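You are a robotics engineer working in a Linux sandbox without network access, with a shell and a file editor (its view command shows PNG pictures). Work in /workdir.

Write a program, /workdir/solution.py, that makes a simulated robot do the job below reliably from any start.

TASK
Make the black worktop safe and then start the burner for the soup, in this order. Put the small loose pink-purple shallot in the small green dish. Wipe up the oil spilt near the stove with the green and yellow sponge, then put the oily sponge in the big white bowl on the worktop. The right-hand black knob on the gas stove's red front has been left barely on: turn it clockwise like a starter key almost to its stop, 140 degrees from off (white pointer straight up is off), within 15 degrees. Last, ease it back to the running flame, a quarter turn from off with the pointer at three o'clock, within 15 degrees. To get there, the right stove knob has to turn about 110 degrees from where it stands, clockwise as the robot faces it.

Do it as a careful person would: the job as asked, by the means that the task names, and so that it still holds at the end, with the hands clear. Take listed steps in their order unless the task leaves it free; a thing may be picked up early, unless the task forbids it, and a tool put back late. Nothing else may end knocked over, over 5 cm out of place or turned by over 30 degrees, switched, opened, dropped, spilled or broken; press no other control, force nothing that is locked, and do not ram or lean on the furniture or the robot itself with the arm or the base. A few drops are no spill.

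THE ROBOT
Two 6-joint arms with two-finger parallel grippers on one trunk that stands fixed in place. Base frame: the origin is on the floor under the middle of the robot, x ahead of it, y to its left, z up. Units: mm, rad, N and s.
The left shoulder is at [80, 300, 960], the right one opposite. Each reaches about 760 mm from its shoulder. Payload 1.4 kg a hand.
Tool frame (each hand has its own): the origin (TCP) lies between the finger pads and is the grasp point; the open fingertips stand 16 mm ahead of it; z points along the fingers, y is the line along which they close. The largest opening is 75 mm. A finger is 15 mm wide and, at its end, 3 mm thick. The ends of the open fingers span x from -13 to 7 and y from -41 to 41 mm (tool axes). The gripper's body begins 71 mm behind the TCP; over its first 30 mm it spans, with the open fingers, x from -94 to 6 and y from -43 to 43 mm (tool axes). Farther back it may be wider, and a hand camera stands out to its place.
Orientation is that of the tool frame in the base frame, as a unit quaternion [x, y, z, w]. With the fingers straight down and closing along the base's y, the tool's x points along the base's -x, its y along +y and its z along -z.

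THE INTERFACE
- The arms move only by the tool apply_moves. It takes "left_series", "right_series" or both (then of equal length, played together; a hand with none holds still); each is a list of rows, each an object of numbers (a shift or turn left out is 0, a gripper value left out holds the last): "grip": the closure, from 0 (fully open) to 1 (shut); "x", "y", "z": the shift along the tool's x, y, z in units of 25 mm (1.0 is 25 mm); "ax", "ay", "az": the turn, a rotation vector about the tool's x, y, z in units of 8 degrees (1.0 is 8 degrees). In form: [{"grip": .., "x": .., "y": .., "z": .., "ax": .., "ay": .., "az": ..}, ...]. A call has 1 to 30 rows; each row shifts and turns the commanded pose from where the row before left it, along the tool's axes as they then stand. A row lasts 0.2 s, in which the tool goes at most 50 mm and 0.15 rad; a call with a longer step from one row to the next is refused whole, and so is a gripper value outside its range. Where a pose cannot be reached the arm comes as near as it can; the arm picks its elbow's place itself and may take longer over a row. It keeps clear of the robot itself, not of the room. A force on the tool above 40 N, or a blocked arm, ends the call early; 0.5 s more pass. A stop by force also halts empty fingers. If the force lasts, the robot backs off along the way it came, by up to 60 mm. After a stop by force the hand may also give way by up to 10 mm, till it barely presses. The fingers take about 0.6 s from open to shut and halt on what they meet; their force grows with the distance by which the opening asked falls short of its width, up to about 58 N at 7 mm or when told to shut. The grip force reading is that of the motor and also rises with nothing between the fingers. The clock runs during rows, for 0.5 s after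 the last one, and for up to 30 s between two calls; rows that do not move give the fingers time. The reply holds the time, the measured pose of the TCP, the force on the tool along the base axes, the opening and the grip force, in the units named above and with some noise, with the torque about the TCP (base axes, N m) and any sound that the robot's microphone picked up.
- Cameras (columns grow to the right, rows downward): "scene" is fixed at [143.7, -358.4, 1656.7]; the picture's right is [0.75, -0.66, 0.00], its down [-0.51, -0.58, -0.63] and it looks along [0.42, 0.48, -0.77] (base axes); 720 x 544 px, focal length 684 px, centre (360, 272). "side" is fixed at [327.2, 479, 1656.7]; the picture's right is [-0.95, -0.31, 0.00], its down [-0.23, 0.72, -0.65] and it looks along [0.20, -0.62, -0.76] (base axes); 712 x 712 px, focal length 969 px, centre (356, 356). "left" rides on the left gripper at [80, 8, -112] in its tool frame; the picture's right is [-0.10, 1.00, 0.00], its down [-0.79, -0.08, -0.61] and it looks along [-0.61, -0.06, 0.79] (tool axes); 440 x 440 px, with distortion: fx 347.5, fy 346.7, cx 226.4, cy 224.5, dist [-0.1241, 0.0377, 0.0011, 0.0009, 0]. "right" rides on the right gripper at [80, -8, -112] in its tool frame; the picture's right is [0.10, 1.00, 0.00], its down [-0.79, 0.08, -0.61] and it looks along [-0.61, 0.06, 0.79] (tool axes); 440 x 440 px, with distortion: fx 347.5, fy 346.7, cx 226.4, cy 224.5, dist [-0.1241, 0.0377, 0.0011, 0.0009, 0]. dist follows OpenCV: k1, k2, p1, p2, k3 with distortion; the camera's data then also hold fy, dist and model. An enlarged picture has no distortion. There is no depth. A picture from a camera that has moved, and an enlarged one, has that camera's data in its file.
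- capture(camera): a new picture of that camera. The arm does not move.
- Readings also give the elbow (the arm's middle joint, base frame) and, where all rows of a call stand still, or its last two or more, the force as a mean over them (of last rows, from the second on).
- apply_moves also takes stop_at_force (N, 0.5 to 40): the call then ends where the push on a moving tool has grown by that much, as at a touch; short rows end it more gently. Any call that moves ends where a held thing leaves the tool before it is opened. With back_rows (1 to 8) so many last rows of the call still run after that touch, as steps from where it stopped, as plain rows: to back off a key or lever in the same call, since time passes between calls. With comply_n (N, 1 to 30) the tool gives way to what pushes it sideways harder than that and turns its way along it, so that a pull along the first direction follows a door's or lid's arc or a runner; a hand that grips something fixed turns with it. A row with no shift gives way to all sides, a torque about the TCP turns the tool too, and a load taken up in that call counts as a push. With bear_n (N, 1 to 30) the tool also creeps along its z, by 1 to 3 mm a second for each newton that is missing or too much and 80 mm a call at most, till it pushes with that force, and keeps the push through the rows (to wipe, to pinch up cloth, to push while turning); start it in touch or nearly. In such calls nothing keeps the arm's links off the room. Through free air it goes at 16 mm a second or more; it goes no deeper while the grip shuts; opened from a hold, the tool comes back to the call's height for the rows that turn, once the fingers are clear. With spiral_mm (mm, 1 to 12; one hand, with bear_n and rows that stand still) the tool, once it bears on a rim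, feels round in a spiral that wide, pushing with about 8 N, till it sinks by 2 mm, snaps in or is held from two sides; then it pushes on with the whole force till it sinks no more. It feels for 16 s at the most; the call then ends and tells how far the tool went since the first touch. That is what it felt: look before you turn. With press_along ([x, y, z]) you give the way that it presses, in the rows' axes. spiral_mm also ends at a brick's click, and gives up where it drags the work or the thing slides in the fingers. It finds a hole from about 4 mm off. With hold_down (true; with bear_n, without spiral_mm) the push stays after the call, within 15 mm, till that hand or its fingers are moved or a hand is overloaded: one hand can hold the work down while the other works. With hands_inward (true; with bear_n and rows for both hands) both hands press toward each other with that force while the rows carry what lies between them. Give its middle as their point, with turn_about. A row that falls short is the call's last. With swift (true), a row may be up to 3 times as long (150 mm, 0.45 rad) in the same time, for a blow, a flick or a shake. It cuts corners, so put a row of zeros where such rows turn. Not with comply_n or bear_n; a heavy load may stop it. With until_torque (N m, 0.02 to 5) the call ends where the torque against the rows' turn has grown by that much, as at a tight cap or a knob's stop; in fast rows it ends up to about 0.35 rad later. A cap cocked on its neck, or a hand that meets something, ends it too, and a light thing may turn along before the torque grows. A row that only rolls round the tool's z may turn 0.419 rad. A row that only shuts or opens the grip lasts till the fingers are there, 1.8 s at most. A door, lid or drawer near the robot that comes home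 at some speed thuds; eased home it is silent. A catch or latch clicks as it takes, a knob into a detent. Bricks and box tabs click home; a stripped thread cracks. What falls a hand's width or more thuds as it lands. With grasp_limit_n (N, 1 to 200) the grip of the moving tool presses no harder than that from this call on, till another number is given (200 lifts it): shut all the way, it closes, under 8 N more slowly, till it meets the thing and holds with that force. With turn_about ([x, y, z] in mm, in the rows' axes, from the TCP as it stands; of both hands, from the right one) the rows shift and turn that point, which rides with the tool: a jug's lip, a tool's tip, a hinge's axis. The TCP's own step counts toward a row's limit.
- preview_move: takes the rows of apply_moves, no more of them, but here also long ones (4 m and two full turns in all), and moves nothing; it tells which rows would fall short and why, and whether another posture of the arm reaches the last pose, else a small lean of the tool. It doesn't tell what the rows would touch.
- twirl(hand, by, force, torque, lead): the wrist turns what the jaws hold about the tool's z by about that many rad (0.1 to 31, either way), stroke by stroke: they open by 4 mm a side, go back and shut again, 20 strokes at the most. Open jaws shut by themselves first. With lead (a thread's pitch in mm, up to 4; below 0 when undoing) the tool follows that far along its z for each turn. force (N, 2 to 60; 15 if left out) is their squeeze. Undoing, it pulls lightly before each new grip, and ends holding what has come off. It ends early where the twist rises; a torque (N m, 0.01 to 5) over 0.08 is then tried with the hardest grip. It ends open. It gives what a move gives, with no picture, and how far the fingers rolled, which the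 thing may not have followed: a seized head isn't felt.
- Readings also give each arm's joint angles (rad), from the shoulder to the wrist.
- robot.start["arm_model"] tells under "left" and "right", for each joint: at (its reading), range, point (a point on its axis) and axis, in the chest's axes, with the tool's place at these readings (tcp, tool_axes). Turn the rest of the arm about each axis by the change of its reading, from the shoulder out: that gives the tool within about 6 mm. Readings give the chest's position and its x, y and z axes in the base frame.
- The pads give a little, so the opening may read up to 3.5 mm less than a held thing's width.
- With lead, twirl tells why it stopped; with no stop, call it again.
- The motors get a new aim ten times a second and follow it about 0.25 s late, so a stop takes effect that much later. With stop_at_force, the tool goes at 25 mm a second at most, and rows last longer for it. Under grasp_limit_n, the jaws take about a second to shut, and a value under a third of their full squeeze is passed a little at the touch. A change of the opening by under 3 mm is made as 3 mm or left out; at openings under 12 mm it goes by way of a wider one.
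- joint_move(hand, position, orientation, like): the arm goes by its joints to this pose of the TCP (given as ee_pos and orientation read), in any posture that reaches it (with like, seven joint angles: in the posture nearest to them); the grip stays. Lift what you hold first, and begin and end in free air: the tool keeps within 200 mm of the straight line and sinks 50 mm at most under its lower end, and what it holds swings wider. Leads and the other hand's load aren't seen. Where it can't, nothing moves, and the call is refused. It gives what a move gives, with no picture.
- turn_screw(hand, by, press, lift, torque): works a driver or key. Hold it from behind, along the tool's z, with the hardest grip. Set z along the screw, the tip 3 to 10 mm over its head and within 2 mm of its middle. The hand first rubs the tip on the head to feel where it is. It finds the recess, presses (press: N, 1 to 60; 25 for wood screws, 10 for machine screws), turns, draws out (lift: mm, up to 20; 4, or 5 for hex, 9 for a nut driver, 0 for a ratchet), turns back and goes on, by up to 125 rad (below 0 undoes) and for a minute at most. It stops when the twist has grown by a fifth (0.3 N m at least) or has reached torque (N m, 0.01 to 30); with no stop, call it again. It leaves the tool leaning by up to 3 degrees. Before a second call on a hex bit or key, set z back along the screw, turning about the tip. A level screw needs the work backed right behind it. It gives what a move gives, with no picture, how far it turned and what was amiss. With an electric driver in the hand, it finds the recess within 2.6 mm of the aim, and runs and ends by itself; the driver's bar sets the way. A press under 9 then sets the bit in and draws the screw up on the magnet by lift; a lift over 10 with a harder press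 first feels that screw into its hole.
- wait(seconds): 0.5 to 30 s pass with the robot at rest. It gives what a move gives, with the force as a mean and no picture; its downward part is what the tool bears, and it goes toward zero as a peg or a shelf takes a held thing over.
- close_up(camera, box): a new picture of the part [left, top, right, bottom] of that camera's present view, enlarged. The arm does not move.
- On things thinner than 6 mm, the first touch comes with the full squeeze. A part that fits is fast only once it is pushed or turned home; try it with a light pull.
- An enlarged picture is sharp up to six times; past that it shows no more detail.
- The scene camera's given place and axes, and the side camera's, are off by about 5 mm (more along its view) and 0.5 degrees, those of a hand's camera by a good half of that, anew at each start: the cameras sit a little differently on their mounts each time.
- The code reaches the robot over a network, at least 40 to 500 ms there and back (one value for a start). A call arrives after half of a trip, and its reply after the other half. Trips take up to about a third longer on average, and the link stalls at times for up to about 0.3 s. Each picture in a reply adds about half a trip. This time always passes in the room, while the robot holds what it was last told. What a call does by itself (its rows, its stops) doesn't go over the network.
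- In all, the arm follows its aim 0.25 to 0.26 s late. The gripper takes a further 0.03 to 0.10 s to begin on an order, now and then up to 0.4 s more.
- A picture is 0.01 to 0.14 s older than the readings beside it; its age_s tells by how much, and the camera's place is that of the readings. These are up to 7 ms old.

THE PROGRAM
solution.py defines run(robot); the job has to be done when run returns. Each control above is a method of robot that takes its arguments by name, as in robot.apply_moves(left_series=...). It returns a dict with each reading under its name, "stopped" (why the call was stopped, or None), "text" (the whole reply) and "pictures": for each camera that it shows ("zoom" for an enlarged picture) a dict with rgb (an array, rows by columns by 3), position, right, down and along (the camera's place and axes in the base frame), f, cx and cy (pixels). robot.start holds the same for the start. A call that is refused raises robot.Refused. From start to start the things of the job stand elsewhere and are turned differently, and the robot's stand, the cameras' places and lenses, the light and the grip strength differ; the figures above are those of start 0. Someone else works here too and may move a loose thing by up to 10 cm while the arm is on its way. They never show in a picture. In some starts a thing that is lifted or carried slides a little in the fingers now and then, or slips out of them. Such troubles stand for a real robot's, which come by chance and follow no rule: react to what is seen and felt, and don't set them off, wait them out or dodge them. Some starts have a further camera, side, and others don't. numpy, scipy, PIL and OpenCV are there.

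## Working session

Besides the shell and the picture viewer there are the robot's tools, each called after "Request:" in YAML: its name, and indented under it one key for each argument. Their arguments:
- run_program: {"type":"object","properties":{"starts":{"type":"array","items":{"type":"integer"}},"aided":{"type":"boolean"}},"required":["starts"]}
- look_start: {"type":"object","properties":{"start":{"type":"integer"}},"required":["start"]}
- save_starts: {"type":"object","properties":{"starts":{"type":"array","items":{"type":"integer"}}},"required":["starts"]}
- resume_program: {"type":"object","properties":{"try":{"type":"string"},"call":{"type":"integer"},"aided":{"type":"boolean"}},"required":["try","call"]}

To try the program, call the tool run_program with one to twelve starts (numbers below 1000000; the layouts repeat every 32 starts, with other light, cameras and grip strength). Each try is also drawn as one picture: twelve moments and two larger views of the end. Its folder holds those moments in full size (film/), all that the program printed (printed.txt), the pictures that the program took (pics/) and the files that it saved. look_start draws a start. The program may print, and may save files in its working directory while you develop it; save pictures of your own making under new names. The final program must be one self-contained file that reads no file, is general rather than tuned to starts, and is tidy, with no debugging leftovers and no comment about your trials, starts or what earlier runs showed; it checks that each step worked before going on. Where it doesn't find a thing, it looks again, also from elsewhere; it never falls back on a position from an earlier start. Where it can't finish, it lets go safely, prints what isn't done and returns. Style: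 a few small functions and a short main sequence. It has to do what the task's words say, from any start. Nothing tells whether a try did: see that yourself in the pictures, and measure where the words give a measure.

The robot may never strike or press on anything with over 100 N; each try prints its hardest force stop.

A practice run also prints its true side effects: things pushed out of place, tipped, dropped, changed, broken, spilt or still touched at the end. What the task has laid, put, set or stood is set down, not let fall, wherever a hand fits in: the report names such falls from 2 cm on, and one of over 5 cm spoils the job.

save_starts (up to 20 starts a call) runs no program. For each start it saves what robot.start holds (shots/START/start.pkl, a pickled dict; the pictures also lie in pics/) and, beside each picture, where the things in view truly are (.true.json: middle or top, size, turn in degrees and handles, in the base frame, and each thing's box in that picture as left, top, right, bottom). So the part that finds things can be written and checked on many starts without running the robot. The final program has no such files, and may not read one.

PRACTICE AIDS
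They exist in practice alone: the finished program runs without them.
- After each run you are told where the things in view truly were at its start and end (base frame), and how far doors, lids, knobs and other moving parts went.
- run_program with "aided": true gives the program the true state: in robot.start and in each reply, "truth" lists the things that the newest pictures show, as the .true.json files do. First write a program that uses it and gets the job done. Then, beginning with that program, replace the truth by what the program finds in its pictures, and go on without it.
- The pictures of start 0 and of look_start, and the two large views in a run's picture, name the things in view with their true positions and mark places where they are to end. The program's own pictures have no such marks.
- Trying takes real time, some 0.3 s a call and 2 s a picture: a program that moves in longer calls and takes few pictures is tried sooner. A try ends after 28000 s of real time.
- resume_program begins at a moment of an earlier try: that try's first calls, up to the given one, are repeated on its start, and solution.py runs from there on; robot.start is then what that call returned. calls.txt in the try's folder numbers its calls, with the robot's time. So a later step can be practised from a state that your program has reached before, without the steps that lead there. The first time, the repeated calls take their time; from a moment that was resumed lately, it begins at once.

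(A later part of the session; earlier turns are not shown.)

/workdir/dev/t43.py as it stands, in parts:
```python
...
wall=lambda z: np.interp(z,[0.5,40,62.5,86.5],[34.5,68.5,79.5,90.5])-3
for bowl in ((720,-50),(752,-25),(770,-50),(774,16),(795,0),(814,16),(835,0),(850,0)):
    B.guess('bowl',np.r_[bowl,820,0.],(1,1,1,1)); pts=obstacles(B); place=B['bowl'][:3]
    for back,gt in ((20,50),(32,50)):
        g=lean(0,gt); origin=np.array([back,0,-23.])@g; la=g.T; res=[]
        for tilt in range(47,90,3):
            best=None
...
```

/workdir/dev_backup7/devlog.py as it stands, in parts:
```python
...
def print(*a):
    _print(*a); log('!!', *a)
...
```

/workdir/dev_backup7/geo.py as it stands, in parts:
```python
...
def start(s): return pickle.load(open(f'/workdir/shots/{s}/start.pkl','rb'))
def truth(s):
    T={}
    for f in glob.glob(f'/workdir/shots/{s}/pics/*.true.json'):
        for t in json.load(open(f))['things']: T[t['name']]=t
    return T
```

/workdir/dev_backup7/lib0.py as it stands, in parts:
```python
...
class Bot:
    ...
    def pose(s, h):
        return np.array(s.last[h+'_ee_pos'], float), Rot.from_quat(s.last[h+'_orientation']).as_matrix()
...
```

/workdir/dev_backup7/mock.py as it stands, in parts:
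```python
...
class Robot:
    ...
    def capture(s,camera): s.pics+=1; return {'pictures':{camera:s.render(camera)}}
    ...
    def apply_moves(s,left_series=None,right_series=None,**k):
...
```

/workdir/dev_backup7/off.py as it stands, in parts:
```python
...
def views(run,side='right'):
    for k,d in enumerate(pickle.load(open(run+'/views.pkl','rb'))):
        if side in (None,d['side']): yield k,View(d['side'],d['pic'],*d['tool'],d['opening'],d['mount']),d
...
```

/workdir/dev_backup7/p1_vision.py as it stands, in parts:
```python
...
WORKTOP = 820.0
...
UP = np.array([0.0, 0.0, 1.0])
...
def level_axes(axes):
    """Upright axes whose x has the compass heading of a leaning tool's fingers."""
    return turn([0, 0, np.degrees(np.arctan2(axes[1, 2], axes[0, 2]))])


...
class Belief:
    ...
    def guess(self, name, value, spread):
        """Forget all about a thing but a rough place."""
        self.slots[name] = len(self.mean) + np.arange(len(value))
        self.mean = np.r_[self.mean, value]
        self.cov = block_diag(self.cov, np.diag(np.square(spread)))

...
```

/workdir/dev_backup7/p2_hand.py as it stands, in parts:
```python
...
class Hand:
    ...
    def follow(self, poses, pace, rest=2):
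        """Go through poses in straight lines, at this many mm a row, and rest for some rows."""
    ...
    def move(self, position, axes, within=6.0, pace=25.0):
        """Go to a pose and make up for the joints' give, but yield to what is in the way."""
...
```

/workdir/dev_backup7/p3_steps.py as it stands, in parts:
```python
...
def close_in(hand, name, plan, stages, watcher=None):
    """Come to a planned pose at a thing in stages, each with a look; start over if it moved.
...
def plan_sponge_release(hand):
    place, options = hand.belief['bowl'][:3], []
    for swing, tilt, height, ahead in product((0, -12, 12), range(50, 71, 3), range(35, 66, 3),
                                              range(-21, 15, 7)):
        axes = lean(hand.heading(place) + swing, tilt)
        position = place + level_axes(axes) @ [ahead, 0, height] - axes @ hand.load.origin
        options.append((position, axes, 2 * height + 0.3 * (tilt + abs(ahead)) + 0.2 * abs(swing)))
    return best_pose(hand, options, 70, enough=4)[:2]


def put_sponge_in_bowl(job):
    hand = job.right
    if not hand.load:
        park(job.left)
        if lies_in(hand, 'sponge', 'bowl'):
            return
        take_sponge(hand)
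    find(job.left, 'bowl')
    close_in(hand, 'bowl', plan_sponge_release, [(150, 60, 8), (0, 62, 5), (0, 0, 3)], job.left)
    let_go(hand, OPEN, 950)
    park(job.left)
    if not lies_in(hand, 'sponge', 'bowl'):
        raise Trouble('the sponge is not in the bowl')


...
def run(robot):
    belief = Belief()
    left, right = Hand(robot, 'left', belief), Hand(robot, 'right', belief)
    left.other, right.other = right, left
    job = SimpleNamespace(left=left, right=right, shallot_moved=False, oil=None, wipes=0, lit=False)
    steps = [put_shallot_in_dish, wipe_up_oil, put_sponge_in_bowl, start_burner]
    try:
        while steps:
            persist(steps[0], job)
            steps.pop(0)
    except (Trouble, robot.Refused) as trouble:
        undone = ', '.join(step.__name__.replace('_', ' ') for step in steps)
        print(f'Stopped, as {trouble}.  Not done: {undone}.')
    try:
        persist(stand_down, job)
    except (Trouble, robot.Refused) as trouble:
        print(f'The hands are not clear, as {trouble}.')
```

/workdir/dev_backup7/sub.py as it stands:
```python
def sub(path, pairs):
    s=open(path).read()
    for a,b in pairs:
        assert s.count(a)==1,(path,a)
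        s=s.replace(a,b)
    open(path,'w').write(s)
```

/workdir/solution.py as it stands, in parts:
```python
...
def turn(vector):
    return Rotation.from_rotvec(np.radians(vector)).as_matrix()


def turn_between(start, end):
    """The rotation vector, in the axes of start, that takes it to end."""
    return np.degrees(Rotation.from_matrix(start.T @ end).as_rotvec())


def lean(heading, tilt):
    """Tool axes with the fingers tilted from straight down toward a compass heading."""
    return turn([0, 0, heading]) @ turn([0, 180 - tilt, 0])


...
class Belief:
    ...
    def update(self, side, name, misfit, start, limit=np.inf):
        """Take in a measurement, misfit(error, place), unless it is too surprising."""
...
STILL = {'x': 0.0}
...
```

```bash
cd /workdir; cat dev/build.sh; cat dev/devlog.py | head -70; grep -n "def guess" -A12 dev/p1*.py; grep -n "def sight_all" -A25 dev/p1*.py; grep -n "def level_axes" -A6 dev/p1*.py; sed -n 1,16p dev/p1_vision.py
```

```text
#!/bin/bash
cd /workdir
if [ "$1" = final ]; then cat dev/p1_vision.py dev/p1b_more.py dev/p2_hand.py dev/p3_steps.py > solution.py
else cat dev/p1_vision.py dev/p1b_more.py dev/p2_hand.py dev/p3_steps.py dev/devlog.py > solution.py; fi
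python3 -c "import ast;ast.parse(open('/workdir/solution.py').read())" && python3 -m pyflakes solution.py 2>/dev/null | grep -v redefinition
wc -l solution.py


# ================================================================ DEV ONLY
import pickle as _pickle, traceback as _tb, os as _os, sys as _sys
np.set_printoptions(suppress=True, precision=1, linewidth=220)
_LOG = open('log.txt', 'w'); _VIEWS = []; _STATE = {'truth': {}, 'calls': 0}
def log(*a):
    _LOG.write(' '.join(map(str, a)) + '\n'); _LOG.flush()
class _Robot:
    def __init__(s, r):
        s._r = r; s.start = r.start; s.Refused = r.Refused; s._note(r.start)
    def _note(s, rep):
        for t in rep.get('truth') or []:
            if t['name'] == 'spatula': continue
            old = _STATE['truth'].get(t['name'])
            if old is not None and 'centre' in t and np.linalg.norm(np.subtract(old['centre'], t['centre'])) > (2.5 if t['name'] not in ('sponge', 'shallot') else 1.5):
                log('      TRUTH', t['name'], np.array(t['centre']).astype(int))
            if old is not None and abs(old.get('now', 0) - t.get('now', 0)) > 0.9:
                log('      TRUTH', t['name'], 'now', t['now'])
            _STATE['truth'][t['name']] = t
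    def __getattr__(s, n):
        f = getattr(s._r, n)
        def g(**k):
            rep = f(**k); _STATE['calls'] += 1
            if 'time' in rep:
                h = 'left' if 'left_series' in k or k.get('hand') == 'left' else 'right'
                opts = {a: np.round(b, 2).tolist() for a, b in k.items() if 'series' not in a and a not in ('hand', 'press_along')}
                extra = [l for l in rep['text'].split('\n') if not l.startswith(('left_', 'right_', 'chest', 'time', 'left joints', 'right joints'))]
                log(f"  #{_STATE['calls']} t={rep['time']} {h[0]} n={len(k.get(h + '_series', []))} {opts or ''} p={rep[h + '_ee_pos']} F={rep[h + '_ft_force']} T={rep[h + '_wrist_torque']} w={rep[h + '_grip_width']} g={rep[h + '_finger_force']}", ' | '.join(l for l in extra if not l.startswith('stops so far'))[:300])
            elif n != 'capture' or k['camera'] in ('scene', 'side'):
                log(f"  #{_STATE['calls']} {n} {k}")
            s._note(rep)
            return rep
        return g
_NAMES = {'sponge': 'sponge', 'dish': 'sauce dish', 'shallot': 'shallot', 'bowl': 'noodle bowl', 'garlic': 'bag of garlic'}
_view_in = Hand.view_in
def _dev_view_in(self, rep):
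    v = _view_in(self, rep); v.n = len(_VIEWS)
    if rep is not self.robot.start:
        _VIEWS.append(dict(side=self.side, pic=rep['pictures'][self.side], tool=v.tool, opening=self.opening, mount=self.mount, error=self.error.copy(),
                       truth=dict(_STATE['truth']), call=_STATE['calls'], places={n: self.belief[n] for n in self.belief.slots}))
    return v
Hand.view_in = _dev_view_in
_sight_all = sight_all
def sight_all(belief, v):
    seen = _sight_all(belief, v); T = _STATE['truth']; e = belief[v.side]
    log(f'    view {v.n} {v.side[0]}', e, ' '.join(f"{n[:3]}{'*' if n in seen else ''}{(belief[n][[0,1,3]] if n=='sponge' else belief[n][:2]).astype(int)}" + (f"d{np.round(belief[n][:2] - T[_NAMES[n]]['centre'][:2]).astype(int)}" if _NAMES[n] in T else '') for n in _NAMES if n in belief))
    _VIEWS[v.n].update(after=e.copy(), seen=seen, places_after={n: belief[n] for n in belief.slots}, taken=set(belief.taken), blind=np.packbits(v.blind))
    o = np.clip(v.rgb[..., ::-1] * 1.3, 0, 255).astype(np.uint8).copy(); o[v.blind] = o[v.blind] // 4 * 3
    for n in SHAPES:
        if n in belief:
            cv2.polylines(o, [cv2.convexHull(np.round(np.clip(v.project(posed(n, belief[n]), e), -9999, 9999)).astype(np.int32))], True, (255, 255, 0) if n in seen else (0, 0, 255))
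    cv2.imwrite(f'v{v.n:03d}.jpg', o)
    return seen
def _trace(name):
    f = globals()[name]
    def g(*a, **k):
        log('>', name, *[np.round(x, 1) if isinstance(x, np.ndarray) else x for x in a[1:] if isinstance(x, (str, int, float)) or (isinstance(x, np.ndarray) and x.shape == (3,))])
        r = f(*a, **k)
        if name in ('lies_in', 'read_pointer'): log('<', name, r)
        if name in ('oil_left', 'find_oil'): log('<', name, r.sum(), CELLS[r].mean(0) if r.any() else '')
        return r
    g.__name__ = name; globals()[name] = g
for _n in 'look_at find close_in take let_go lies_in straighten_sponge take_sponge find_oil oil_left wipe take_knob turn_knob read_pointer leave_knob recover stand_down put_shallot_in_dish wipe_up_oil put_sponge_in_bowl start_burner'.split(): _trace(_n)
_best_pose = best_pose
def best_pose(hand, options, opening, but=None, enough=14, run_up=0):
    p, R, ok = _best_pose(hand, options, opening, but, enough, run_up)
    if _sys._getframe(1).f_code.co_name != 'look_at' or not ok:
        log('    best', p, 'head %.0f tilt %.0f' % (np.degrees(np.arctan2(R[1, 2], R[0, 2])), np.degrees(np.arccos(-R[2, 2]))), 'reach %.0f gap %.0f' % (hand.reach(p, R), min(999, gap((obstacles(hand.belief, but) - p) @ R, hand_boxes(opening)))), ok)
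    return p, R, ok
dev/p1_vision.py:389:    def guess(self, name, value, spread):
dev/p1_vision.py-390-        """Forget all about a thing but a rough place."""
dev/p1_vision.py-391-        self.slots[name] = len(self.mean) + np.arange(len(value))
dev/p1_vision.py-392-        self.mean = np.r_[self.mean, value]
dev/p1_vision.py-393-        self.cov = block_diag(self.cov, np.diag(np.square(spread)))
dev/p1_vision.py-394-
dev/p1_vision.py-395-    def drift(self, view):
dev/p1_vision.py-396-        """Let a hand's pose error grow less certain with the change of its posture."""
dev/p1_vision.py-397-        (position, axes), slot = self.tools.get(view.side, view.tool), self.slots[view.side]
dev/p1_vision.py-398-        way = np.linalg.norm(view.tool[0] - position)
dev/p1_vision.py-399-        angle = np.linalg.norm(turn_between(axes, view.tool[1]))
dev/p1_vision.py-400-        change = np.repeat([0.2 + 0.002 * way + 0.015 * angle, 1 + 0.012 * way + 0.04 * angle], 3)
dev/p1_vision.py-401-        kept = np.ones(len(self.mean))
dev/p1_vision.py:466:def sight_all(belief, view):
dev/p1_vision.py-467-    """Update the belief with the things not taken off the worktop.  Returns those seen."""
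dev/p1_vision.py-468-    def covered_by(name):
dev/p1_vision.py-469-        error = belief[view.side]
dev/p1_vision.py-470-        return name in belief and view.fill(view.project(posed(name, belief[name]), error), 3)
dev/p1_vision.py-471-    seen, hidden = [], view.blind
dev/p1_vision.py-472-    for name in SHAPES:
dev/p1_vision.py-473-        if name in belief.taken:
dev/p1_vision.py-474-            hidden = hidden | widen(coloured(view, name), 3)
dev/p1_vision.py-475-        elif sight(belief, view, name, hidden | (name == 'sponge' and covered_by('dish'))):
dev/p1_vision.py-476-            seen.append(name)
dev/p1_vision.py-477-        hidden = hidden | covered_by(name)
dev/p1_vision.py-478-    return seen
dev/p1_vision.py:43:def level_axes(axes):
dev/p1_vision.py-44-    """Upright axes whose x has the compass heading of a leaning tool's fingers."""
dev/p1_vision.py-45-    return turn([0, 0, np.degrees(np.arctan2(axes[1, 2], axes[0, 2]))])
dev/p1_vision.py-46-
dev/p1_vision.py-47-
dev/p1_vision.py-48-def rings(profile, count=32):
dev/p1_vision.py-49-    """Points on a body of revolution about z, from its (radius, height) pairs."""
"""Shallot into the dish, oil wiped up, sponge into the bowl, burner started.

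Lengths are in mm, angles in degrees, places in the base frame.  The arms read their own
poses a few degrees wrong, so a Kalman filter follows those errors together with the places
of the things that the hand cameras see, and the hands steer by the filtered values.
"""
from collections import namedtuple
from itertools import product
from types import SimpleNamespace

import cv2
import numpy as np
from scipy.linalg import block_diag
from scipy.ndimage import distance_transform_edt, map_coordinates
from scipy.optimize import least_squares
from scipy.spatial.transform import Rotation
```

```bash
cd /workdir; python3 - <<'E'
exec(open('dev/sub.py').read())
sub('dev/p3_steps.py',[
("""    place, options = hand.belief['bowl'][:3], []
    for swing, tilt, height, ahead in product((0, -12, 12), range(50, 71, 3), range(35, 66, 3),
                                              range(-21, 15, 7)):
""","""    \"\"\"As low in the bowl as the arm gets; at long reach, that is high up by the near wall.\"\"\"
    place, options = hand.belief['bowl'][:3], []
    low = product(range(50, 71, 3), range(35, 66, 3), range(-21, 15, 7))
    high = [(height + more, height, 12 - height / 2)
            for height, more in product(range(68, 96, 3), (-5, -2, 1))]
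    for swing, (tilt, height, ahead) in product((0, -12, 12), [*low, *high]):
"""),
("""def put_sponge_in_bowl(job):
    hand = job.right
""","""def draw_bowl_nearer(hand):
    \"\"\"Pull the bowl a little way in by the sponge's end, which hangs behind its rim.\"\"\"
    position, axes = hand.pose()
    pull = level_axes(axes) @ [-48, 0, 0]
    hand.follow([(position + pull, axes)], 4)
    hand.belief.guess('bowl', hand.belief['bowl'] + [*0.8 * pull, 0], (15, 15, 0.3, 1))
    hand.move(position + 0.8 * pull + 50 * UP, axes, pace=8)


def put_sponge_in_bowl(job):
    hand, stages = job.right, [(150, 60, 8), (0, 62, 5), (0, 0, 3)]
"""),
("""    close_in(hand, 'bowl', plan_sponge_release, [(150, 60, 8), (0, 62, 5), (0, 0, 3)], job.left)
""","""    close_in(hand, 'bowl', plan_sponge_release, stages, job.left)
    position, axes = hand.pose()
    if (position + axes @ hand.load.origin)[2] > WORKTOP + 70 and not job.bowl_drawn:
        job.bowl_drawn = True
        draw_bowl_nearer(hand)
        close_in(hand, 'bowl', plan_sponge_release, stages, job.left)
"""),
("""    job = SimpleNamespace(left=left, right=right, shallot_moved=False, oil=None, wipes=0, lit=False)
""","""    job = SimpleNamespace(left=left, right=right, shallot_moved=False, oil=None, wipes=0,
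                          bowl_drawn=False, lit=False)
"""),
])
E
sed -i "s/ wipe take_knob / wipe draw_bowl_nearer take_knob /" dev/devlog.py
grep -n "guess(" dev/p1*.py; dev/build.sh; sed -n 1,25p dev/mock.py; (time python3 dev/mock.py 17 move=bowl at=6 dx=94 dy=16) 2>&1 | tail -20
```

```text
dev/p1_vision.py:378:            self.guess(side, np.zeros(6), self.SPREAD)
dev/p1_vision.py:389:    def guess(self, name, value, spread):
dev/p1_vision.py:429:            self.guess(name, start, spread)
1314 solution.py
"""Crude offline stand-in for the robot: python3 dev/mock.py START [slip=N] [move=name]"""
import sys,os,runpy,copy,time,numpy as np,cv2
sys.path.insert(0,'/workdir/dev'); import geo
from scipy.spatial.transform import Rotation as Ro
os.makedirs('/tmp/mock',exist_ok=True); os.chdir('/tmp/mock')
G=runpy.run_path('/workdir/solution.py'); posed,turn,rings,SH=G['posed'],G['turn'],G['rings'],G['SHAPES']
NM={'sponge':'sponge','dish':'sauce dish','shallot':'shallot','bowl':'noodle bowl','garlic':'bag of garlic'}
class Robot:
    class Refused(Exception): pass
    def __init__(s,n,opt):
        s.opt=opt; st=geo.start(n); T=geo.truth(n); s.T=T; s.t=0; s.calls=0; s.pics=0
        s.P={h:np.array(st[h+'_ee_pos'],float) for h in ('left','right')}; s.R={h:Ro.from_quat(st[h+'_orientation']).as_matrix() for h in s.P}; s.w={h:75. for h in s.P}
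        s.cam={h:((st['pictures'][h]['position']-s.P[h])@s.R[h], s.R[h].T@np.c_[tuple(st['pictures'][h][k] for k in ('right','down','along'))], st['pictures'][h]) for h in s.P}
        s.o={}
        for k,v in NM.items():
            if v not in T: continue
            yaw=0
            if k=='sponge':
                c=np.array(T[v]['corners'])[:,:2]; e=max((c[1]-c[0],c[2]-c[1]),key=np.linalg.norm); yaw=np.degrees(np.arctan2(e[1],e[0]))
            s.o[k]=[np.r_[T[v]['centre'][:2],820.],turn([0,0,yaw])]
        s.K=np.r_[np.array(T['right stove knob']['centre'])+[1.5,0,0],30.]
        g=np.mgrid[-45:46:3,-45:46:3].reshape(2,-1).T; g=g[np.linalg.norm(g,axis=1)<45]; s.oil=np.c_[g+s.K[:2]+[-48,-190],np.full(len(g),820.)]; s.n0=len(g)
        s.held=None; s.knob=False; s.carry=0
        s.start=dict(st); s.start['pictures']={h:s.render(h) for h in s.P}
    def pts(s,k): return (SH[k].points*([1,.7,1] if s.held and s.held[0]==k=='sponge' else 1))@s.o[k][1].T+s.o[k][0]
  mock: shallot in dish off [3. 1.]
  mock: drop shallot fall 12
  mock: sponge in bowl off [-12.  -7.]
  mock: drop sponge fall 28
17 calls 71 pics 33 t 117 cpu 6 oil 0 knob 138 93

real	0m6.953s
user	0m7.006s
sys	0m0.164s
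```

```bash
cd /workdir; grep -n "move" dev/mock.py; sed -n 410,432p dev/p1_vision.py; grep -n "best\|> draw\|> close_in bowl" /tmp/mock/log.txt | tail -6; grep "bow" /tmp/mock/log.txt | tail -3
```

```text
1:"""Crude offline stand-in for the robot: python3 dev/mock.py START [slip=N] [move=name]"""
50:    def apply_moves(s,left_series=None,right_series=None,**k):
72:            m=s.opt.get('move')
73:            if m and h=='right' and np.linalg.norm(s.o[m][0]-s.P[h])<float(s.opt.get('at',130)): s.o[m][0]=s.o[m][0]+[float(s.opt.get('dx',30)),float(s.opt.get('dy',60)),0]; s.opt.pop('move'); print('  mock: moved',m)
        mean, cov = self.mean[slot], self.cov[np.ix_(slot, slot)]
        root = np.linalg.cholesky(cov)

        def residuals(v):
            state = mean + root @ v
            return np.r_[misfit(state[:6], state[6:]), v]
        fit = least_squares(residuals, np.linalg.solve(root, np.r_[mean[:6], start] - mean),
                            max_nfev=30)
        if 2 * fit.cost - np.sum(misfit(mean[:6], start) ** 2) > limit:
            return False
        gain = self.cov[:, slot] @ np.linalg.inv(cov)
        narrowed = root @ np.linalg.inv(fit.jac.T @ fit.jac) @ root.T
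        self.mean += gain @ root @ fit.x
        self.cov += gain @ (narrowed - cov) @ gain.T
        return True

    def observe(self, side, name, misfit, start, spread):
        """Take in a sighting; a thing that has been moved starts afresh."""
        if name not in self or not self.update(side, name, misfit, start, limit=25):
            self.guess(name, start, spread)
            self.update(side, name, misfit, start)


21:    best [ 666.7 -154.8  856.9] head 24 tilt 45 reach 35 gap 15 True
63:    best [ 523.4 -138.8  843. ] head 38 tilt 50 reach 70 gap 68 True
66:    best [ 523.4 -138.8  843. ] head 38 tilt 50 reach 70 gap 68 True
79:    best [539.1  94.2 845.1] head 20 tilt 44 reach 31 gap 72 True
108:> close_in bowl
109:    best [681.4 -16.8 889.7] head 25 tilt 59 reach 24 gap 0 False
> lies_in sponge bowl
> find bowl
    view 23 r [-0.4  0.8  0.1  0.1  1.8 -5.8] dis[ 671 -150] bow*[708  -3] gar[ 548 -327]
```

```bash
cd /workdir; for d in "40 0" "60 10" "75 0" "100 16" "125 0"; do set -- $d; python3 dev/mock.py 17 move=bowl at=220 dx=$1 dy=$2 2>&1 | grep -v shallot | tr '\n' ';'; echo; sed -n '/> put_sponge_in_bowl/,/> let_go/p' /tmp/mock/log.txt | grep "best\|> draw\|Try"; done
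```

```text
  mock: moved bowl;  mock: sponge in bowl off [-20. -10.];  mock: drop sponge fall 40;17 calls 68 pics 33 t 112 cpu 6 oil 0 knob 138 92;
    best [711.4 -20.2 899.2] head 23 tilt 65 reach 16 gap 2 False
  mock: moved bowl;  mock: sponge in bowl off [-32. -15.];  mock: drop sponge fall 50;17 calls 74 pics 37 t 124 cpu 8 oil 0 knob 139 89;
    best [720.4 -15.3 906.4] head 23 tilt 69 reach 17 gap 3 False
> draw_bowl_nearer
    best [707.2 -20.2 896.2] head 23 tilt 65 reach 21 gap 3 False
    best [715.8 -16.5 906.4] head 23 tilt 69 reach 19 gap 3 False
  mock: moved bowl;  mock: sponge in bowl off [-35. -15.];  mock: drop sponge fall 53;17 calls 74 pics 37 t 124 cpu 8 oil 0 knob 139 92;
    best [731.7 -25.7 908. ] head 22 tilt 72 reach 18 gap 2 False
> draw_bowl_nearer
    best [708.4 -34.6 894.5] head 22 tilt 62 reach 16 gap 1 False
    best [727.  -27.1 908. ] head 22 tilt 72 reach 21 gap 2 False
  mock: moved bowl;  mock: sponge in bowl off [-39. -17.];  mock: drop sponge fall 63;17 calls 74 pics 37 t 125 cpu 7 oil 0 knob 139 91;
    best [749.7 -12.8 912.6] head 23 tilt 81 reach 15 gap 2 False
> draw_bowl_nearer
    best [721.9 -23.9 906.5] head 23 tilt 69 reach 18 gap 3 False
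    best [745.8 -14.1 912.6] head 23 tilt 81 reach 17 gap 2 False
  mock: moved bowl;  mock: sponge in bowl off [-44. -17.];  mock: drop sponge fall 70;17 calls 74 pics 37 t 125 cpu 7 oil 0 knob 140 91;
    best [769.3 -28.3 915.5] head 21 tilt 87 reach 11 gap 3 False
> draw_bowl_nearer
    best [741.5 -38.7 911.1] head 21 tilt 72 reach 13 gap 5 False
    best [765.1 -29.6 915.6] head 21 tilt 87 reach 13 gap 3 False
```

Request:
run_program:
  starts: [177]

```text
start 177: the program ran to its end; ended at 221 s after 134 calls; force stops 0; side effects: sponge was let fall 2 cm into its place; picture: runs/020_start177/film.png
truly, at the start (base frame, mm): shallot middle [598.0, -22.0, 833.0], turned 0.0 degrees; sauce dish middle [680.0, -150.0, 831.0], turned -90.0 degrees; sponge middle [543.0, -125.0, 836.0]; noodle bowl middle [720.0, 0.0, 862.0], turned -90.0 degrees; right stove knob middle [603.0, 240.0, 892.0], turned to 30.0 degrees (shut 0.0, open 150.0); bag of garlic middle [553.0, -330.0, 860.0], turned -90.0 degrees; pot holder cloth middle [545.0, 315.0, 821.0], its own corners [[501.0, 417.0, 821.0], [492.0, 217.0, 821.0], [591.0, 213.0, 822.0], [600.0, 412.0, 821.0]], 100% lying open; lotus seed jar middle [610.0, -412.0, 885.0], turned -71.0 degrees; hand cream tube middle [560.0, -480.0, 935.0], turned -80.0 degrees; rice sack middle [290.0, -360.0, 597.0], turned -90.0 degrees; fermented tofu jar middle [637.0, -486.0, 870.0], turned -90.0 degrees; lime soda can middle [550.0, -580.0, 885.0], turned -75.0 degrees; stove rag middle [546.0, 587.0, 821.0], its own corners [[479.0, 677.0, 821.0], [514.0, 481.0, 821.0], [612.0, 497.0, 822.0], [577.0, 694.0, 821.0]], 100% lying open; bag of bags middle [449.0, -391.0, 601.0], turned -90.0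 degrees; candied fruit tin middle [730.0, -330.0, 895.0], turned -80.0 degrees; bag of rice crackers middle [731.0, -330.0, 1020.0], turned -80.0 degrees
truly, at the end (base frame, mm): shallot middle [679.0, -144.0, 838.0], turned 0.0 degrees; sauce dish middle [680.0, -150.0, 831.0], turned -90.0 degrees; sponge middle [719.0, -1.0, 861.0]; noodle bowl middle [720.0, -1.0, 862.0], turned -90.0 degrees; right stove knob middle [603.0, 240.0, 892.0], turned to 94.9 degrees (shut 0.0, open 150.0); bag of garlic middle [553.0, -330.0, 860.0], turned -90.0 degrees; pot holder cloth middle [545.0, 315.0, 821.0], its own corners [[501.0, 417.0, 821.0], [492.0, 217.0, 821.0], [591.0, 213.0, 822.0], [600.0, 412.0, 821.0]], 100% lying open; lotus seed jar middle [610.0, -412.0, 885.0], turned -71.0 degrees; hand cream tube middle [560.0, -480.0, 935.0], turned -80.0 degrees; bag of rice crackers middle [731.0, -330.0, 1020.0], turned -80.0 degrees; candied fruit tin middle [730.0, -330.0, 895.0], turned -80.0 degrees; fermented tofu jar middle [637.0, -486.0, 870.0], turned -90.0 degrees; spatula middle [765.0, -140.0, 968.0], turned -90.0 degrees; lime soda can middle [550.0, -580.0, 885.0], turned -75.0 degrees; spatula middle [775.0, -140.0, 975.0], turned -90.0 degrees; spatula middle [785.0, -140.0, 982.0], turned -90.0 degrees
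truly, parts that move: right stove knob turns from 0 (shut) to 150 (open) degrees: 30 at the start, 30 to 137.3 on the way, 94.9 at the end
```

```bash
cd /workdir; sed -n 5,14p runs/019_start177/calls.txt; sed -n 70,120p dev/devlog.py; python3 - <<'E'
import sys; sys.path.insert(0,'/workdir/dev'); import geo
st=geo.start(0); print(st['arm_model']['left']['point'][1], st['arm_model']['right']['point'][1], st['chest position'], list(st))
E
```

```text
5 9.8 s apply_moves
6 12.6 s apply_moves
7 12.7 s capture
8 15.0 s apply_moves
9 16.1 s apply_moves
10 17.3 s apply_moves
11 17.3 s capture
12 19.2 s apply_moves
13 20.3 s apply_moves
14 20.4 s capture
    return p, R, ok
_oil_map = oil_map
def oil_map(v, th, e):
    M = _oil_map(v, th, e); m = M[v.side == 'left']
    o = cv2.applyColorMap(np.clip(np.nan_to_num(m) * 20 + 60, 0, 255).astype(np.uint8), cv2.COLORMAP_JET); o[np.isnan(m)] = 0
    cv2.imwrite(f'oil{v.n:03d}.png', o[::-1, ::-1]); _VIEWS[v.n].update(things=th)
    log('    oil cells', int((np.nan_to_num(m) > 2.5).sum()))
    return M
_sight_knob = sight_knob
def sight_knob(belief, v):
    r = _sight_knob(belief, v); K = _STATE['truth'].get('right stove knob')
    log(f'    view {v.n} knob', r, belief[v.side], belief['knob'], belief['knob'] - np.r_[K['centre'], K['now']] if K and 'knob' in belief else '')
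    cv2.imwrite(f'v{v.n:03d}.jpg', np.clip(v.rgb[..., ::-1] * 1.3, 0, 255).astype(np.uint8))
    return r
_print = print
def print(*a):
    _print(*a); log('!!', *a)
_run = run
def run(robot):
    try:
        _run(_Robot(robot))
    except Exception:
        log(_tb.format_exc()); print(_tb.format_exc()[-600:])
    _pickle.dump(_VIEWS, open('views.pkl', 'wb'))
[80.0, 300.0, 0.0] [80.0, -300.1, 0.0] [0.0, -0.1, 960.1] ['stopped', 'text', 'time', 'left_ee_pos', 'left_orientation', 'left_ft_force', 'left_wrist_torque', 'left_grip_width', 'left_finger_force', 'left_joint angles', 'left_elbow', 'right_ee_pos', 'right_orientation', 'right_ft_force', 'right_wrist_torque', 'right_grip_width', 'right_finger_force', 'right_joint angles', 'right_elbow', 'chest position', 'chest axes', 'pictures', 'arm_model']
```

```bash
cd /workdir; cat > dev/resume_tail.py <<'E'

# ---- DEV: bring the right hand home and make up a start
_run2 = run
def run(robot):
    rep = dict(robot.start)
    for side, y in (('right', -300), ('left', 300)):
        p, R = np.array(rep[side + '_ee_pos'], float), Rotation.from_quat(rep[side + '_orientation']).as_matrix()
        rows = []
        for aim, A in ((np.r_[p[:2], max(p[2], 900)], R), (np.array([397, y, 895.]), lean(0, 0))):
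            way, spin = aim - p, turn_between(R, A)
            n = 1 + int(max(np.linalg.norm(way), 4 * np.linalg.norm(spin)) / 25)
            for _ in range(n):
                rows.append(dict(zip(('x', 'y', 'z', 'ax', 'ay', 'az'), (np.r_[way @ R / 25, spin / 8] / n).tolist()), grip=0.0))
                R = R @ turn(spin / n)
            p = aim
        rep.update(robot.apply_moves(**{side + '_series': rows + [STILL] * 4}))
    rep['pictures'] = {s: robot.capture(camera=s)['pictures'][s] for s in ('left', 'right')}
    rep['arm_model'] = {'left': {'point': [0, [80., 300, 0]]}, 'right': {'point': [0, [80., -300, 0]]}}
    class R2:
        start = rep; Refused = robot.Refused
        def __getattr__(s, n): return getattr(robot, n)
    _run2(R2())
E
dev/build.sh; cat dev/resume_tail.py >> solution.py
```

```text
1314 solution.py
```

Request:
resume_program:
  try: "019_start177"
  call: 7

```text
start 177: the program ran to its end; ended at 274 s after 164 calls; force stops 0; side effects: bench sponge was dropped, not set down; sponge was let fall 6 cm into its place; picture: runs/021_start177/film.png
truly, at the start (base frame, mm): shallot middle [598.0, -22.0, 833.0], turned 0.0 degrees; sauce dish middle [680.0, -150.0, 831.0], turned -90.0 degrees; sponge middle [543.0, -125.0, 836.0]; noodle bowl middle [720.0, 0.0, 862.0], turned -90.0 degrees; right stove knob middle [603.0, 240.0, 892.0], turned to 30.0 degrees (shut 0.0, open 150.0); bag of garlic middle [553.0, -330.0, 860.0], turned -90.0 degrees; pot holder cloth middle [545.0, 315.0, 821.0], its own corners [[501.0, 417.0, 821.0], [492.0, 217.0, 821.0], [591.0, 213.0, 822.0], [600.0, 412.0, 821.0]], 100% lying open; lotus seed jar middle [610.0, -412.0, 885.0], turned -71.0 degrees; hand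 cream tube middle [560.0, -480.0, 935.0], turned -80.0 degrees; rice sack middle [290.0, -360.0, 597.0], turned -90.0 degrees; fermented tofu jar middle [637.0, -486.0, 870.0], turned -90.0 degrees; lime soda can middle [550.0, -580.0, 885.0], turned -75.0 degrees; stove rag middle [546.0, 587.0, 821.0], its own corners [[479.0, 677.0, 821.0], [514.0, 481.0, 821.0], [612.0, 497.0, 822.0], [577.0, 694.0, 821.0]], 100% lying open; bag of bags middle [449.0, -391.0, 601.0], turned -90.0 degrees; candied fruit tin middle [730.0, -330.0, 895.0], turned -80.0 degrees; bag of rice crackers middle [731.0, -330.0, 1020.0], turned -80.0 degrees
truly, at the end (base frame, mm): shallot middle [680.0, -142.0, 838.0], turned 8.0 degrees; sauce dish middle [680.0, -150.0, 831.0], turned -90.0 degrees; sponge middle [822.0, 15.0, 861.0]; noodle bowl middle [817.0, 16.0, 862.0], turned -94.0 degrees; right stove knob middle [603.0, 240.0, 892.0], turned to 88.9 degrees (shut 0.0, open 150.0); bag of garlic middle [553.0, -330.0, 860.0], turned -90.0 degrees; pot holder cloth middle [545.0, 315.0, 821.0], its own corners [[501.0, 417.0, 821.0], [492.0, 217.0, 821.0], [591.0, 213.0, 822.0], [600.0, 412.0, 821.0]], 100% lying open; lotus seed jar middle [610.0, -412.0, 885.0], turned -71.0 degrees; hand cream tube middle [560.0, -480.0, 935.0], turned -80.0 degrees; bag of rice crackers middle [731.0, -330.0, 1020.0], turned -80.0 degrees; candied fruit tin middle [730.0, -330.0, 895.0], turned -80.0 degrees; fermented tofu jar middle [637.0, -486.0, 870.0], turned -90.0 degrees; spatula middle [765.0, -140.0, 968.0], turned -90.0 degrees; lime soda can middle [550.0, -580.0, 885.0], turned -75.0 degrees; spatula middle [775.0, -140.0, 975.0], turned -90.0 degrees; small pot middle [795.0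, 250.0, 1025.0], turned -80.0 degrees
truly, parts that move: right stove knob turns from 0 (shut) to 150 (open) degrees: 30 at the start, 25.5 to 136.6 on the way, 88.9 at the end
```

```bash
cd /workdir; sed -n '/> put_sponge_in_bowl/,/> start_burner/p' runs/021_start177/log.txt | cut -c1-200
```

```text
> put_sponge_in_bowl
> find bowl
> look_at [815.   16.7 867.4] 463.1875 0
  #85 t=155.9 l n=8  p=[540.6, 118.8, 1014.3] F=[3.6, -1.7, 0.8] T=[0.01, 0.07, 0.04] w=75.1 g=0.0 
    view 19 l [-0.1 -1.3  1.3 -3.7  1.1  2.6] dis[ 682 -150] bow*[816  15] gar[ 552 -332]
> close_in bowl
    best [760.   -7.6 916.5] head 23 tilt 87 reach 9 gap 4 False
  #87 t=159.3 r n=11  p=[618.1, -66.1, 977.2] F=[-3.2, -1.2, 2.2] T=[-0.07, 0.05, 0.08] w=25.2 g=14.9 
  #88 t=160.5 r n=3  p=[620.0, -62.1, 971.5] F=[-4.7, -2.7, 1.4] T=[-0.04, 0.03, 0.03] w=25.2 g=14.4 
    view 20 l [-0.1 -1.2  1.3 -3.9  1.2  3.6] dis[ 683 -150] bow*[816  15] gar[ 553 -332]
  #90 t=163.3 r n=10  p=[763.1, -4.1, 977.5] F=[7.0, 3.5, 1.9] T=[-0.02, 0.06, -0.03] w=25.2 g=14.4 
  #91 t=164.5 r n=3  p=[758.1, -4.8, 951.4] F=[3.5, 0.7, -1.7] T=[-0.02, 0.02, 0.01] w=25.2 g=14.9 
  #92 t=165.9 r n=4  p=[759.0, -4.1, 968.9] F=[5.3, 2.3, -0.5] T=[-0.05, 0.03, 0.01] w=25.2 g=14.1 
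    view 21 l [-0.1 -1.1  1.2 -4.   1.2  4.4] dis[ 683 -150] bow*[816  15] gar[ 553 -332]
  #94 t=168.8 r n=10  p=[760.6, -4.7, 940.9] F=[0.0, 0.8, 1.7] T=[-0.05, 0.05, -0.04] w=25.2 g=14.4 
  #95 t=170.6 r n=6  p=[763.0, -3.6, 924.0] F=[-6.2, -2.8, 2.7] T=[0.07, 0.05, -0.03] w=25.2 g=14.9 
  #96 t=171.9 r n=4  p=[761.3, -4.6, 916.6] F=[0.4, 0.5, 2.2] T=[0.0, -0.01, -0.03] w=25.2 g=14.5 
  #97 t=173.1 r n=3  p=[760.0, -5.0, 911.6] F=[0.6, 0.8, 1.7] T=[-0.04, 0.0, -0.02] w=25.2 g=14.3 
    view 22 l [-0.1 -1.1  1.2 -3.9  1.2  4.3] dis[ 683 -150] bow[816  15] gar[ 553 -332]
> draw_bowl_nearer
  #99 t=177.1 r n=15  p=[718.4, -22.4, 911.4] F=[7.1, 3.6, 1.4] T=[0.0, 0.11, -0.1] w=25.2 g=14.2 
  #100 t=179.4 r n=9  p=[717.6, -22.5, 920.1] F=[-3.5, -1.2, -2.2] T=[0.06, -0.08, 0.04] w=25.2 g=14.6 
  #101 t=181.6 r n=8  p=[725.7, -20.1, 952.4] F=[0.0, 0.6, -2.8] T=[-0.01, 0.04, -0.04] w=25.2 g=14.3 
  #102 t=182.9 r n=4  p=[726.4, -20.0, 968.0] F=[5.4, 3.3, -1.1] T=[-0.02, 0.05, 0.0] w=25.2 g=14.7 
  #103 t=184.1 r n=3  p=[724.6, -20.2, 963.0] F=[6.4, 2.2, -1.5] T=[-0.03, 0.03, 0.0] w=25.2 g=14.5 
> close_in bowl
    best [732.6 -19.6 910.3] head 23 tilt 75 reach 18 gap 3 False
  #104 t=186.9 r n=10  p=[592.9, -76.3, 966.3] F=[3.5, 1.7, -1.7] T=[0.01, -0.04, -0.03] w=25.2 g=14.4 
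    view 23 l [-0.1 -1.   0.8 -6.   1.4  4.8] dis[ 681 -151] bow*[814  14] gar[ 551 -333]
    best [758.4  -9.3 916.5] head 23 tilt 87 reach 9 gap 4 False
  #106 t=189.7 r n=8  p=[617.9, -64.2, 977.1] F=[-3.9, -2.7, 0.9] T=[-0.05, 0.04, 0.0] w=25.2 g=14.4 
    view 24 l [-0.1 -0.9  0.8 -6.2  1.5  5.4] dis[ 681 -151] bow*[815  13] gar[ 551 -333]
  #108 t=192.6 r n=10  p=[763.8, -2.7, 977.7] F=[7.8, 3.4, 0.0] T=[-0.05, 0.09, -0.02] w=25.2 g=14.2 
  #109 t=193.7 r n=3  p=[758.0, -6.1, 946.7] F=[0.6, -0.5, -2.1] T=[0.01, 0.03, -0.02] w=25.2 g=15.1 
  #110 t=195.1 r n=4  p=[760.6, -6.4, 978.7] F=[6.0, 2.2, -1.2] T=[0.01, 0.03, -0.04] w=25.2 g=14.7 
  #111 t=196.2 r n=3  p=[759.9, -7.2, 977.9] F=[1.1, 0.6, -0.9] T=[-0.02, 0.02, -0.05] w=25.2 g=14.8 
    view 25 l [-0.1 -0.9  0.8 -6.1  1.6  6. ] dis[ 681 -151] bow*[815  13] gar[ 551 -333]
  #113 t=199.3 r n=11  p=[762.0, -4.6, 930.8] F=[-4.5, -1.3, 2.2] T=[-0.04, 0.12, 0.0] w=25.2 g=14.7 
  #114 t=200.9 r n=5  p=[763.7, -4.7, 925.5] F=[-7.8, -3.4, 2.4] T=[-0.05, 0.12, 0.01] w=25.2 g=14.5 
  #115 t=202.3 r n=4  p=[761.2, -5.9, 916.7] F=[1.5, 0.7, 2.3] T=[-0.01, 0.0, 0.0] w=25.2 g=14.7 
  #116 t=203.4 r n=3  p=[760.0, -6.2, 909.7] F=[0.3, 0.4, 2.7] T=[-0.03, 0.03, 0.03] w=25.2 g=13.8 
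    view 26 l [-0.1 -0.9  0.8 -6.   1.5  5.9] dis[ 681 -151] bow[815  13] gar[ 551 -333]
> let_go 75.0 950
  #118 t=205.4 r n=4 {'grasp_limit_n': 200} p=[760.2, -6.6, 909.5] F=[0.0, -0.1, 3.5] T=[-0.18, 0.37, -0.04] w=75.1 g=0.1 
  #119 t=207.1 r n=6  p=[747.1, -12.3, 908.2] F=[7.5, 3.4, -2.7] T=[0.01, -0.09, 0.0] w=75.1 g=0.1 
  #120 t=208.9 r n=6  p=[743.8, -12.6, 925.0] F=[7.8, 3.7, -2.4] T=[0.02, 0.0, 0.0] w=75.1 g=0.0 
  #121 t=210.2 r n=4  p=[745.4, -11.9, 930.5] F=[6.9, 2.7, -0.8] T=[-0.01, 0.07, 0.03] w=75.1 g=0.0 
  #122 t=211.8 r n=5  p=[744.3, -12.2, 952.9] F=[-0.4, -0.3, -2.5] T=[0.0, -0.02, 0.01] w=75.1 g=0.1 
  #123 t=217.6 r n=4 {'grasp_limit_n': 10} p=[745.0, -11.9, 957.9] F=[-2.3, -0.7, -2.0] T=[0.02, -0.03, -0.02] w=0.0 g=0.0 
  #124 t=219.4 r n=4 {'grasp_limit_n': 200} p=[744.9, -12.0, 958.2] F=[3.7, 1.1, -1.3] T=[0.03, -0.03, -0.01] w=74.8 g=0.0 
  #125 t=222.3 l n=12  p=[410.2, 246.7, 971.9] F=[3.4, -0.8, 1.3] T=[0.0, -0.05, -0.08] w=75.1 g=0.1 
> lies_in sponge bowl
> find bowl
> look_at [815.8  13.3 867.3] 463.1875 0
  #126 t=225.7 r n=14  p=[548.4, -96.8, 1018.4] F=[3.6, 1.5, 1.6] T=[-0.02, -0.05, -0.02] w=74.8 g=0.0 
    view 27 r [ 1.3 -1.1 -0.1 -1.9 -3.   5.5] dis[ 681 -151] bow*[816  13] gar[ 551 -333]
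< lies_in True
> start_burner
```

```bash
cd /workdir; python3 - <<'E'
import cv2, numpy as np, pickle
V=pickle.load(open('runs/021_start177/views.pkl','rb'))
ims=[]
for v in V:
    if v['side']=='left' and 85<=v['call']<=118:
        a=v['pic']['rgb'][40:240,90:330,::-1]; a=cv2.resize(a,None,fx=1.7,fy=1.7,interpolation=cv2.INTER_CUBIC)[::-1,::-1].copy()
        cv2.putText(a,str(v['call']),(3,14),0,0.5,(0,0,255),1); ims.append(a)
ims=ims[1:7]
cv2.imwrite('dev/m2.png',np.vstack([np.hstack(ims[:3]),np.hstack(ims[3:6])]))
E
```

```text
(no output)
```

View /workdir/dev/m2.png

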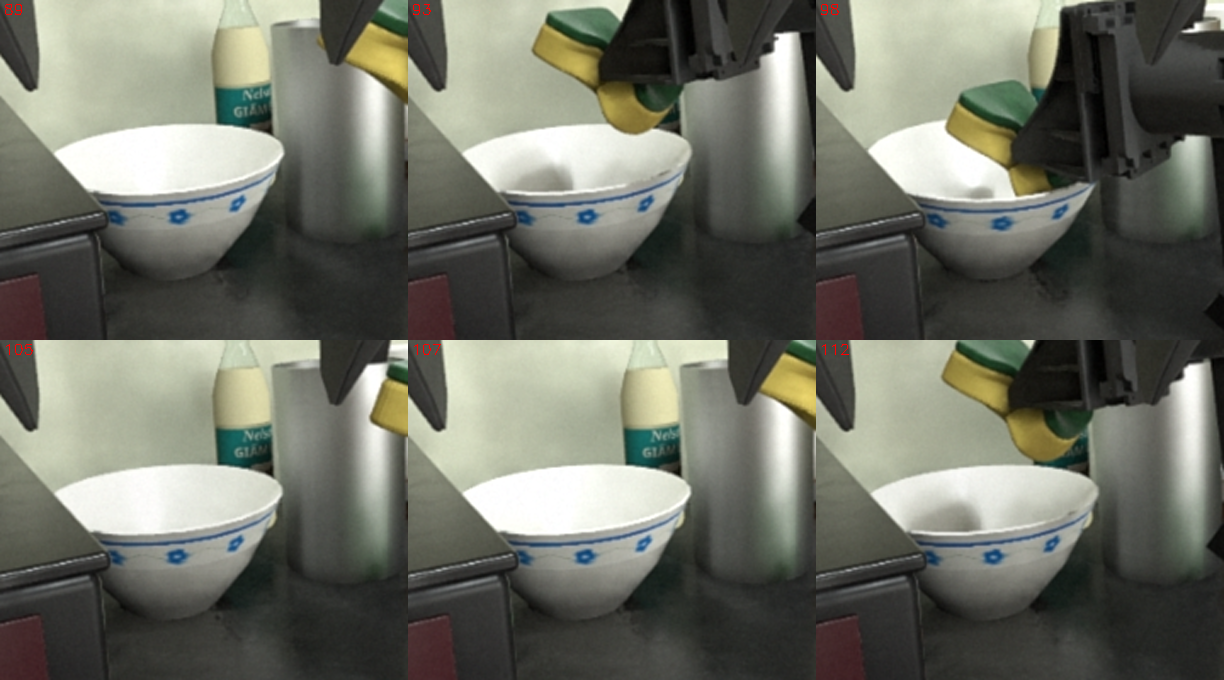

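```bash
cd /workdir; cp dev_backup7/p3_steps.py dev/p3_steps.py; sed -e 's/((20,50),(32,50))/((30,85),(34,88))/; s/\[back,0,-23.\]/[back,0,-21.]/; s/range(47,90,3)/range(59,92,3)/; s/((720,-50),(752,-25),(770,-50),(774,16),(795,0),(814,16),(835,0),(850,0))/((770,-50),(760,16),(774,16),(795,0),(814,16),(830,0),(845,0))/' dev/t43.py > dev/t44.py; python3 dev/t44.py; python3 - <<'E'
import sys; sys.path.insert(0,'/workdir/dev'); import geo, numpy as np
d=[]
for n in range(32):
    try: T=geo.truth(n)
    except Exception as e: continue
    if 'noodle bowl' in T: d.append(int(np.hypot(T['noodle bowl']['centre'][0]-60,T['noodle bowl']['centre'][1]+300)))
print(sorted(d))
E
```

```text
[  60.  -300.2  960.1]
(770, -50) 752 30 [(48, 62, -20, 2), (48, 65, -12, 5), (50, 59, -32, 1), (50, 68, -4, 7)]
(770, -50) 752 34 [(44, 62, -16, 0), (46, 65, -12, 7), (48, 59, -32, 3), (48, 68, -8, 13)]
(760, 16) 768 30 [(54, 65, -28, 4), (54, 68, -16, 3), (54, 71, -4, 1), (58, 62, -36, 0)]
(760, 16) 768 34 [(50, 65, -24, 3), (50, 68, -12, 1), (54, 62, -36, 2), (54, 71, -12, 11)]
(774, 16) 780 30 [(58, 68, -28, 2), (58, 71, -20, 3), (60, 74, -12, 4), (62, 77, -8, 8)]
(774, 16) 780 34 [(54, 68, -24, 0), (56, 71, -20, 6), (58, 65, -36, 1), (58, 74, -12, 6)]
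(795, 0) 793 30 [(62, 71, -32, 2), (62, 74, -24, 3), (64, 77, -20, 7), (66, 80, -12, 5)]
(795, 0) 793 34 [(58, 71, -28, 0), (60, 74, -24, 5), (62, 77, -20, 9), (64, 80, -12, 8)]
(814, 16) 817 30 [(72, 80, -32, 1), (72, 83, -28, 4), (74, 86, -28, 9), (78, 71, -60, 4)]
(814, 16) 817 34 [(68, 80, -28, 0), (70, 83, -28, 6), (72, 86, -24, 8), (74, 77, -36, 0)]
(830, 0) 826 30 [(74, 86, -28, 0), (78, 89, -28, 4), (80, 74, -60, 4), (82, 77, -60, 12)]
(830, 0) 826 34 [(72, 83, -32, 1), (74, 86, -28, 3), (76, 89, -28, 7), (78, 74, -60, 6)]
(845, 0) 840 30 [(84, 80, -60, 5), (86, 83, -60, 12), (88, 86, -60, 17), (92, 89, -60, 22)]
(845, 0) 840 34 [(80, 77, -60, 1), (82, 80, -60, 8), (84, 83, -60, 15), (86, 86, -60, 20)]
[689, 689, 689, 689, 689, 691, 693, 705, 705, 705, 705, 705, 705, 705, 705, 705, 705, 705, 706, 724, 724, 724, 730, 734, 737, 737, 738, 744, 751, 752, 752, 752]
```

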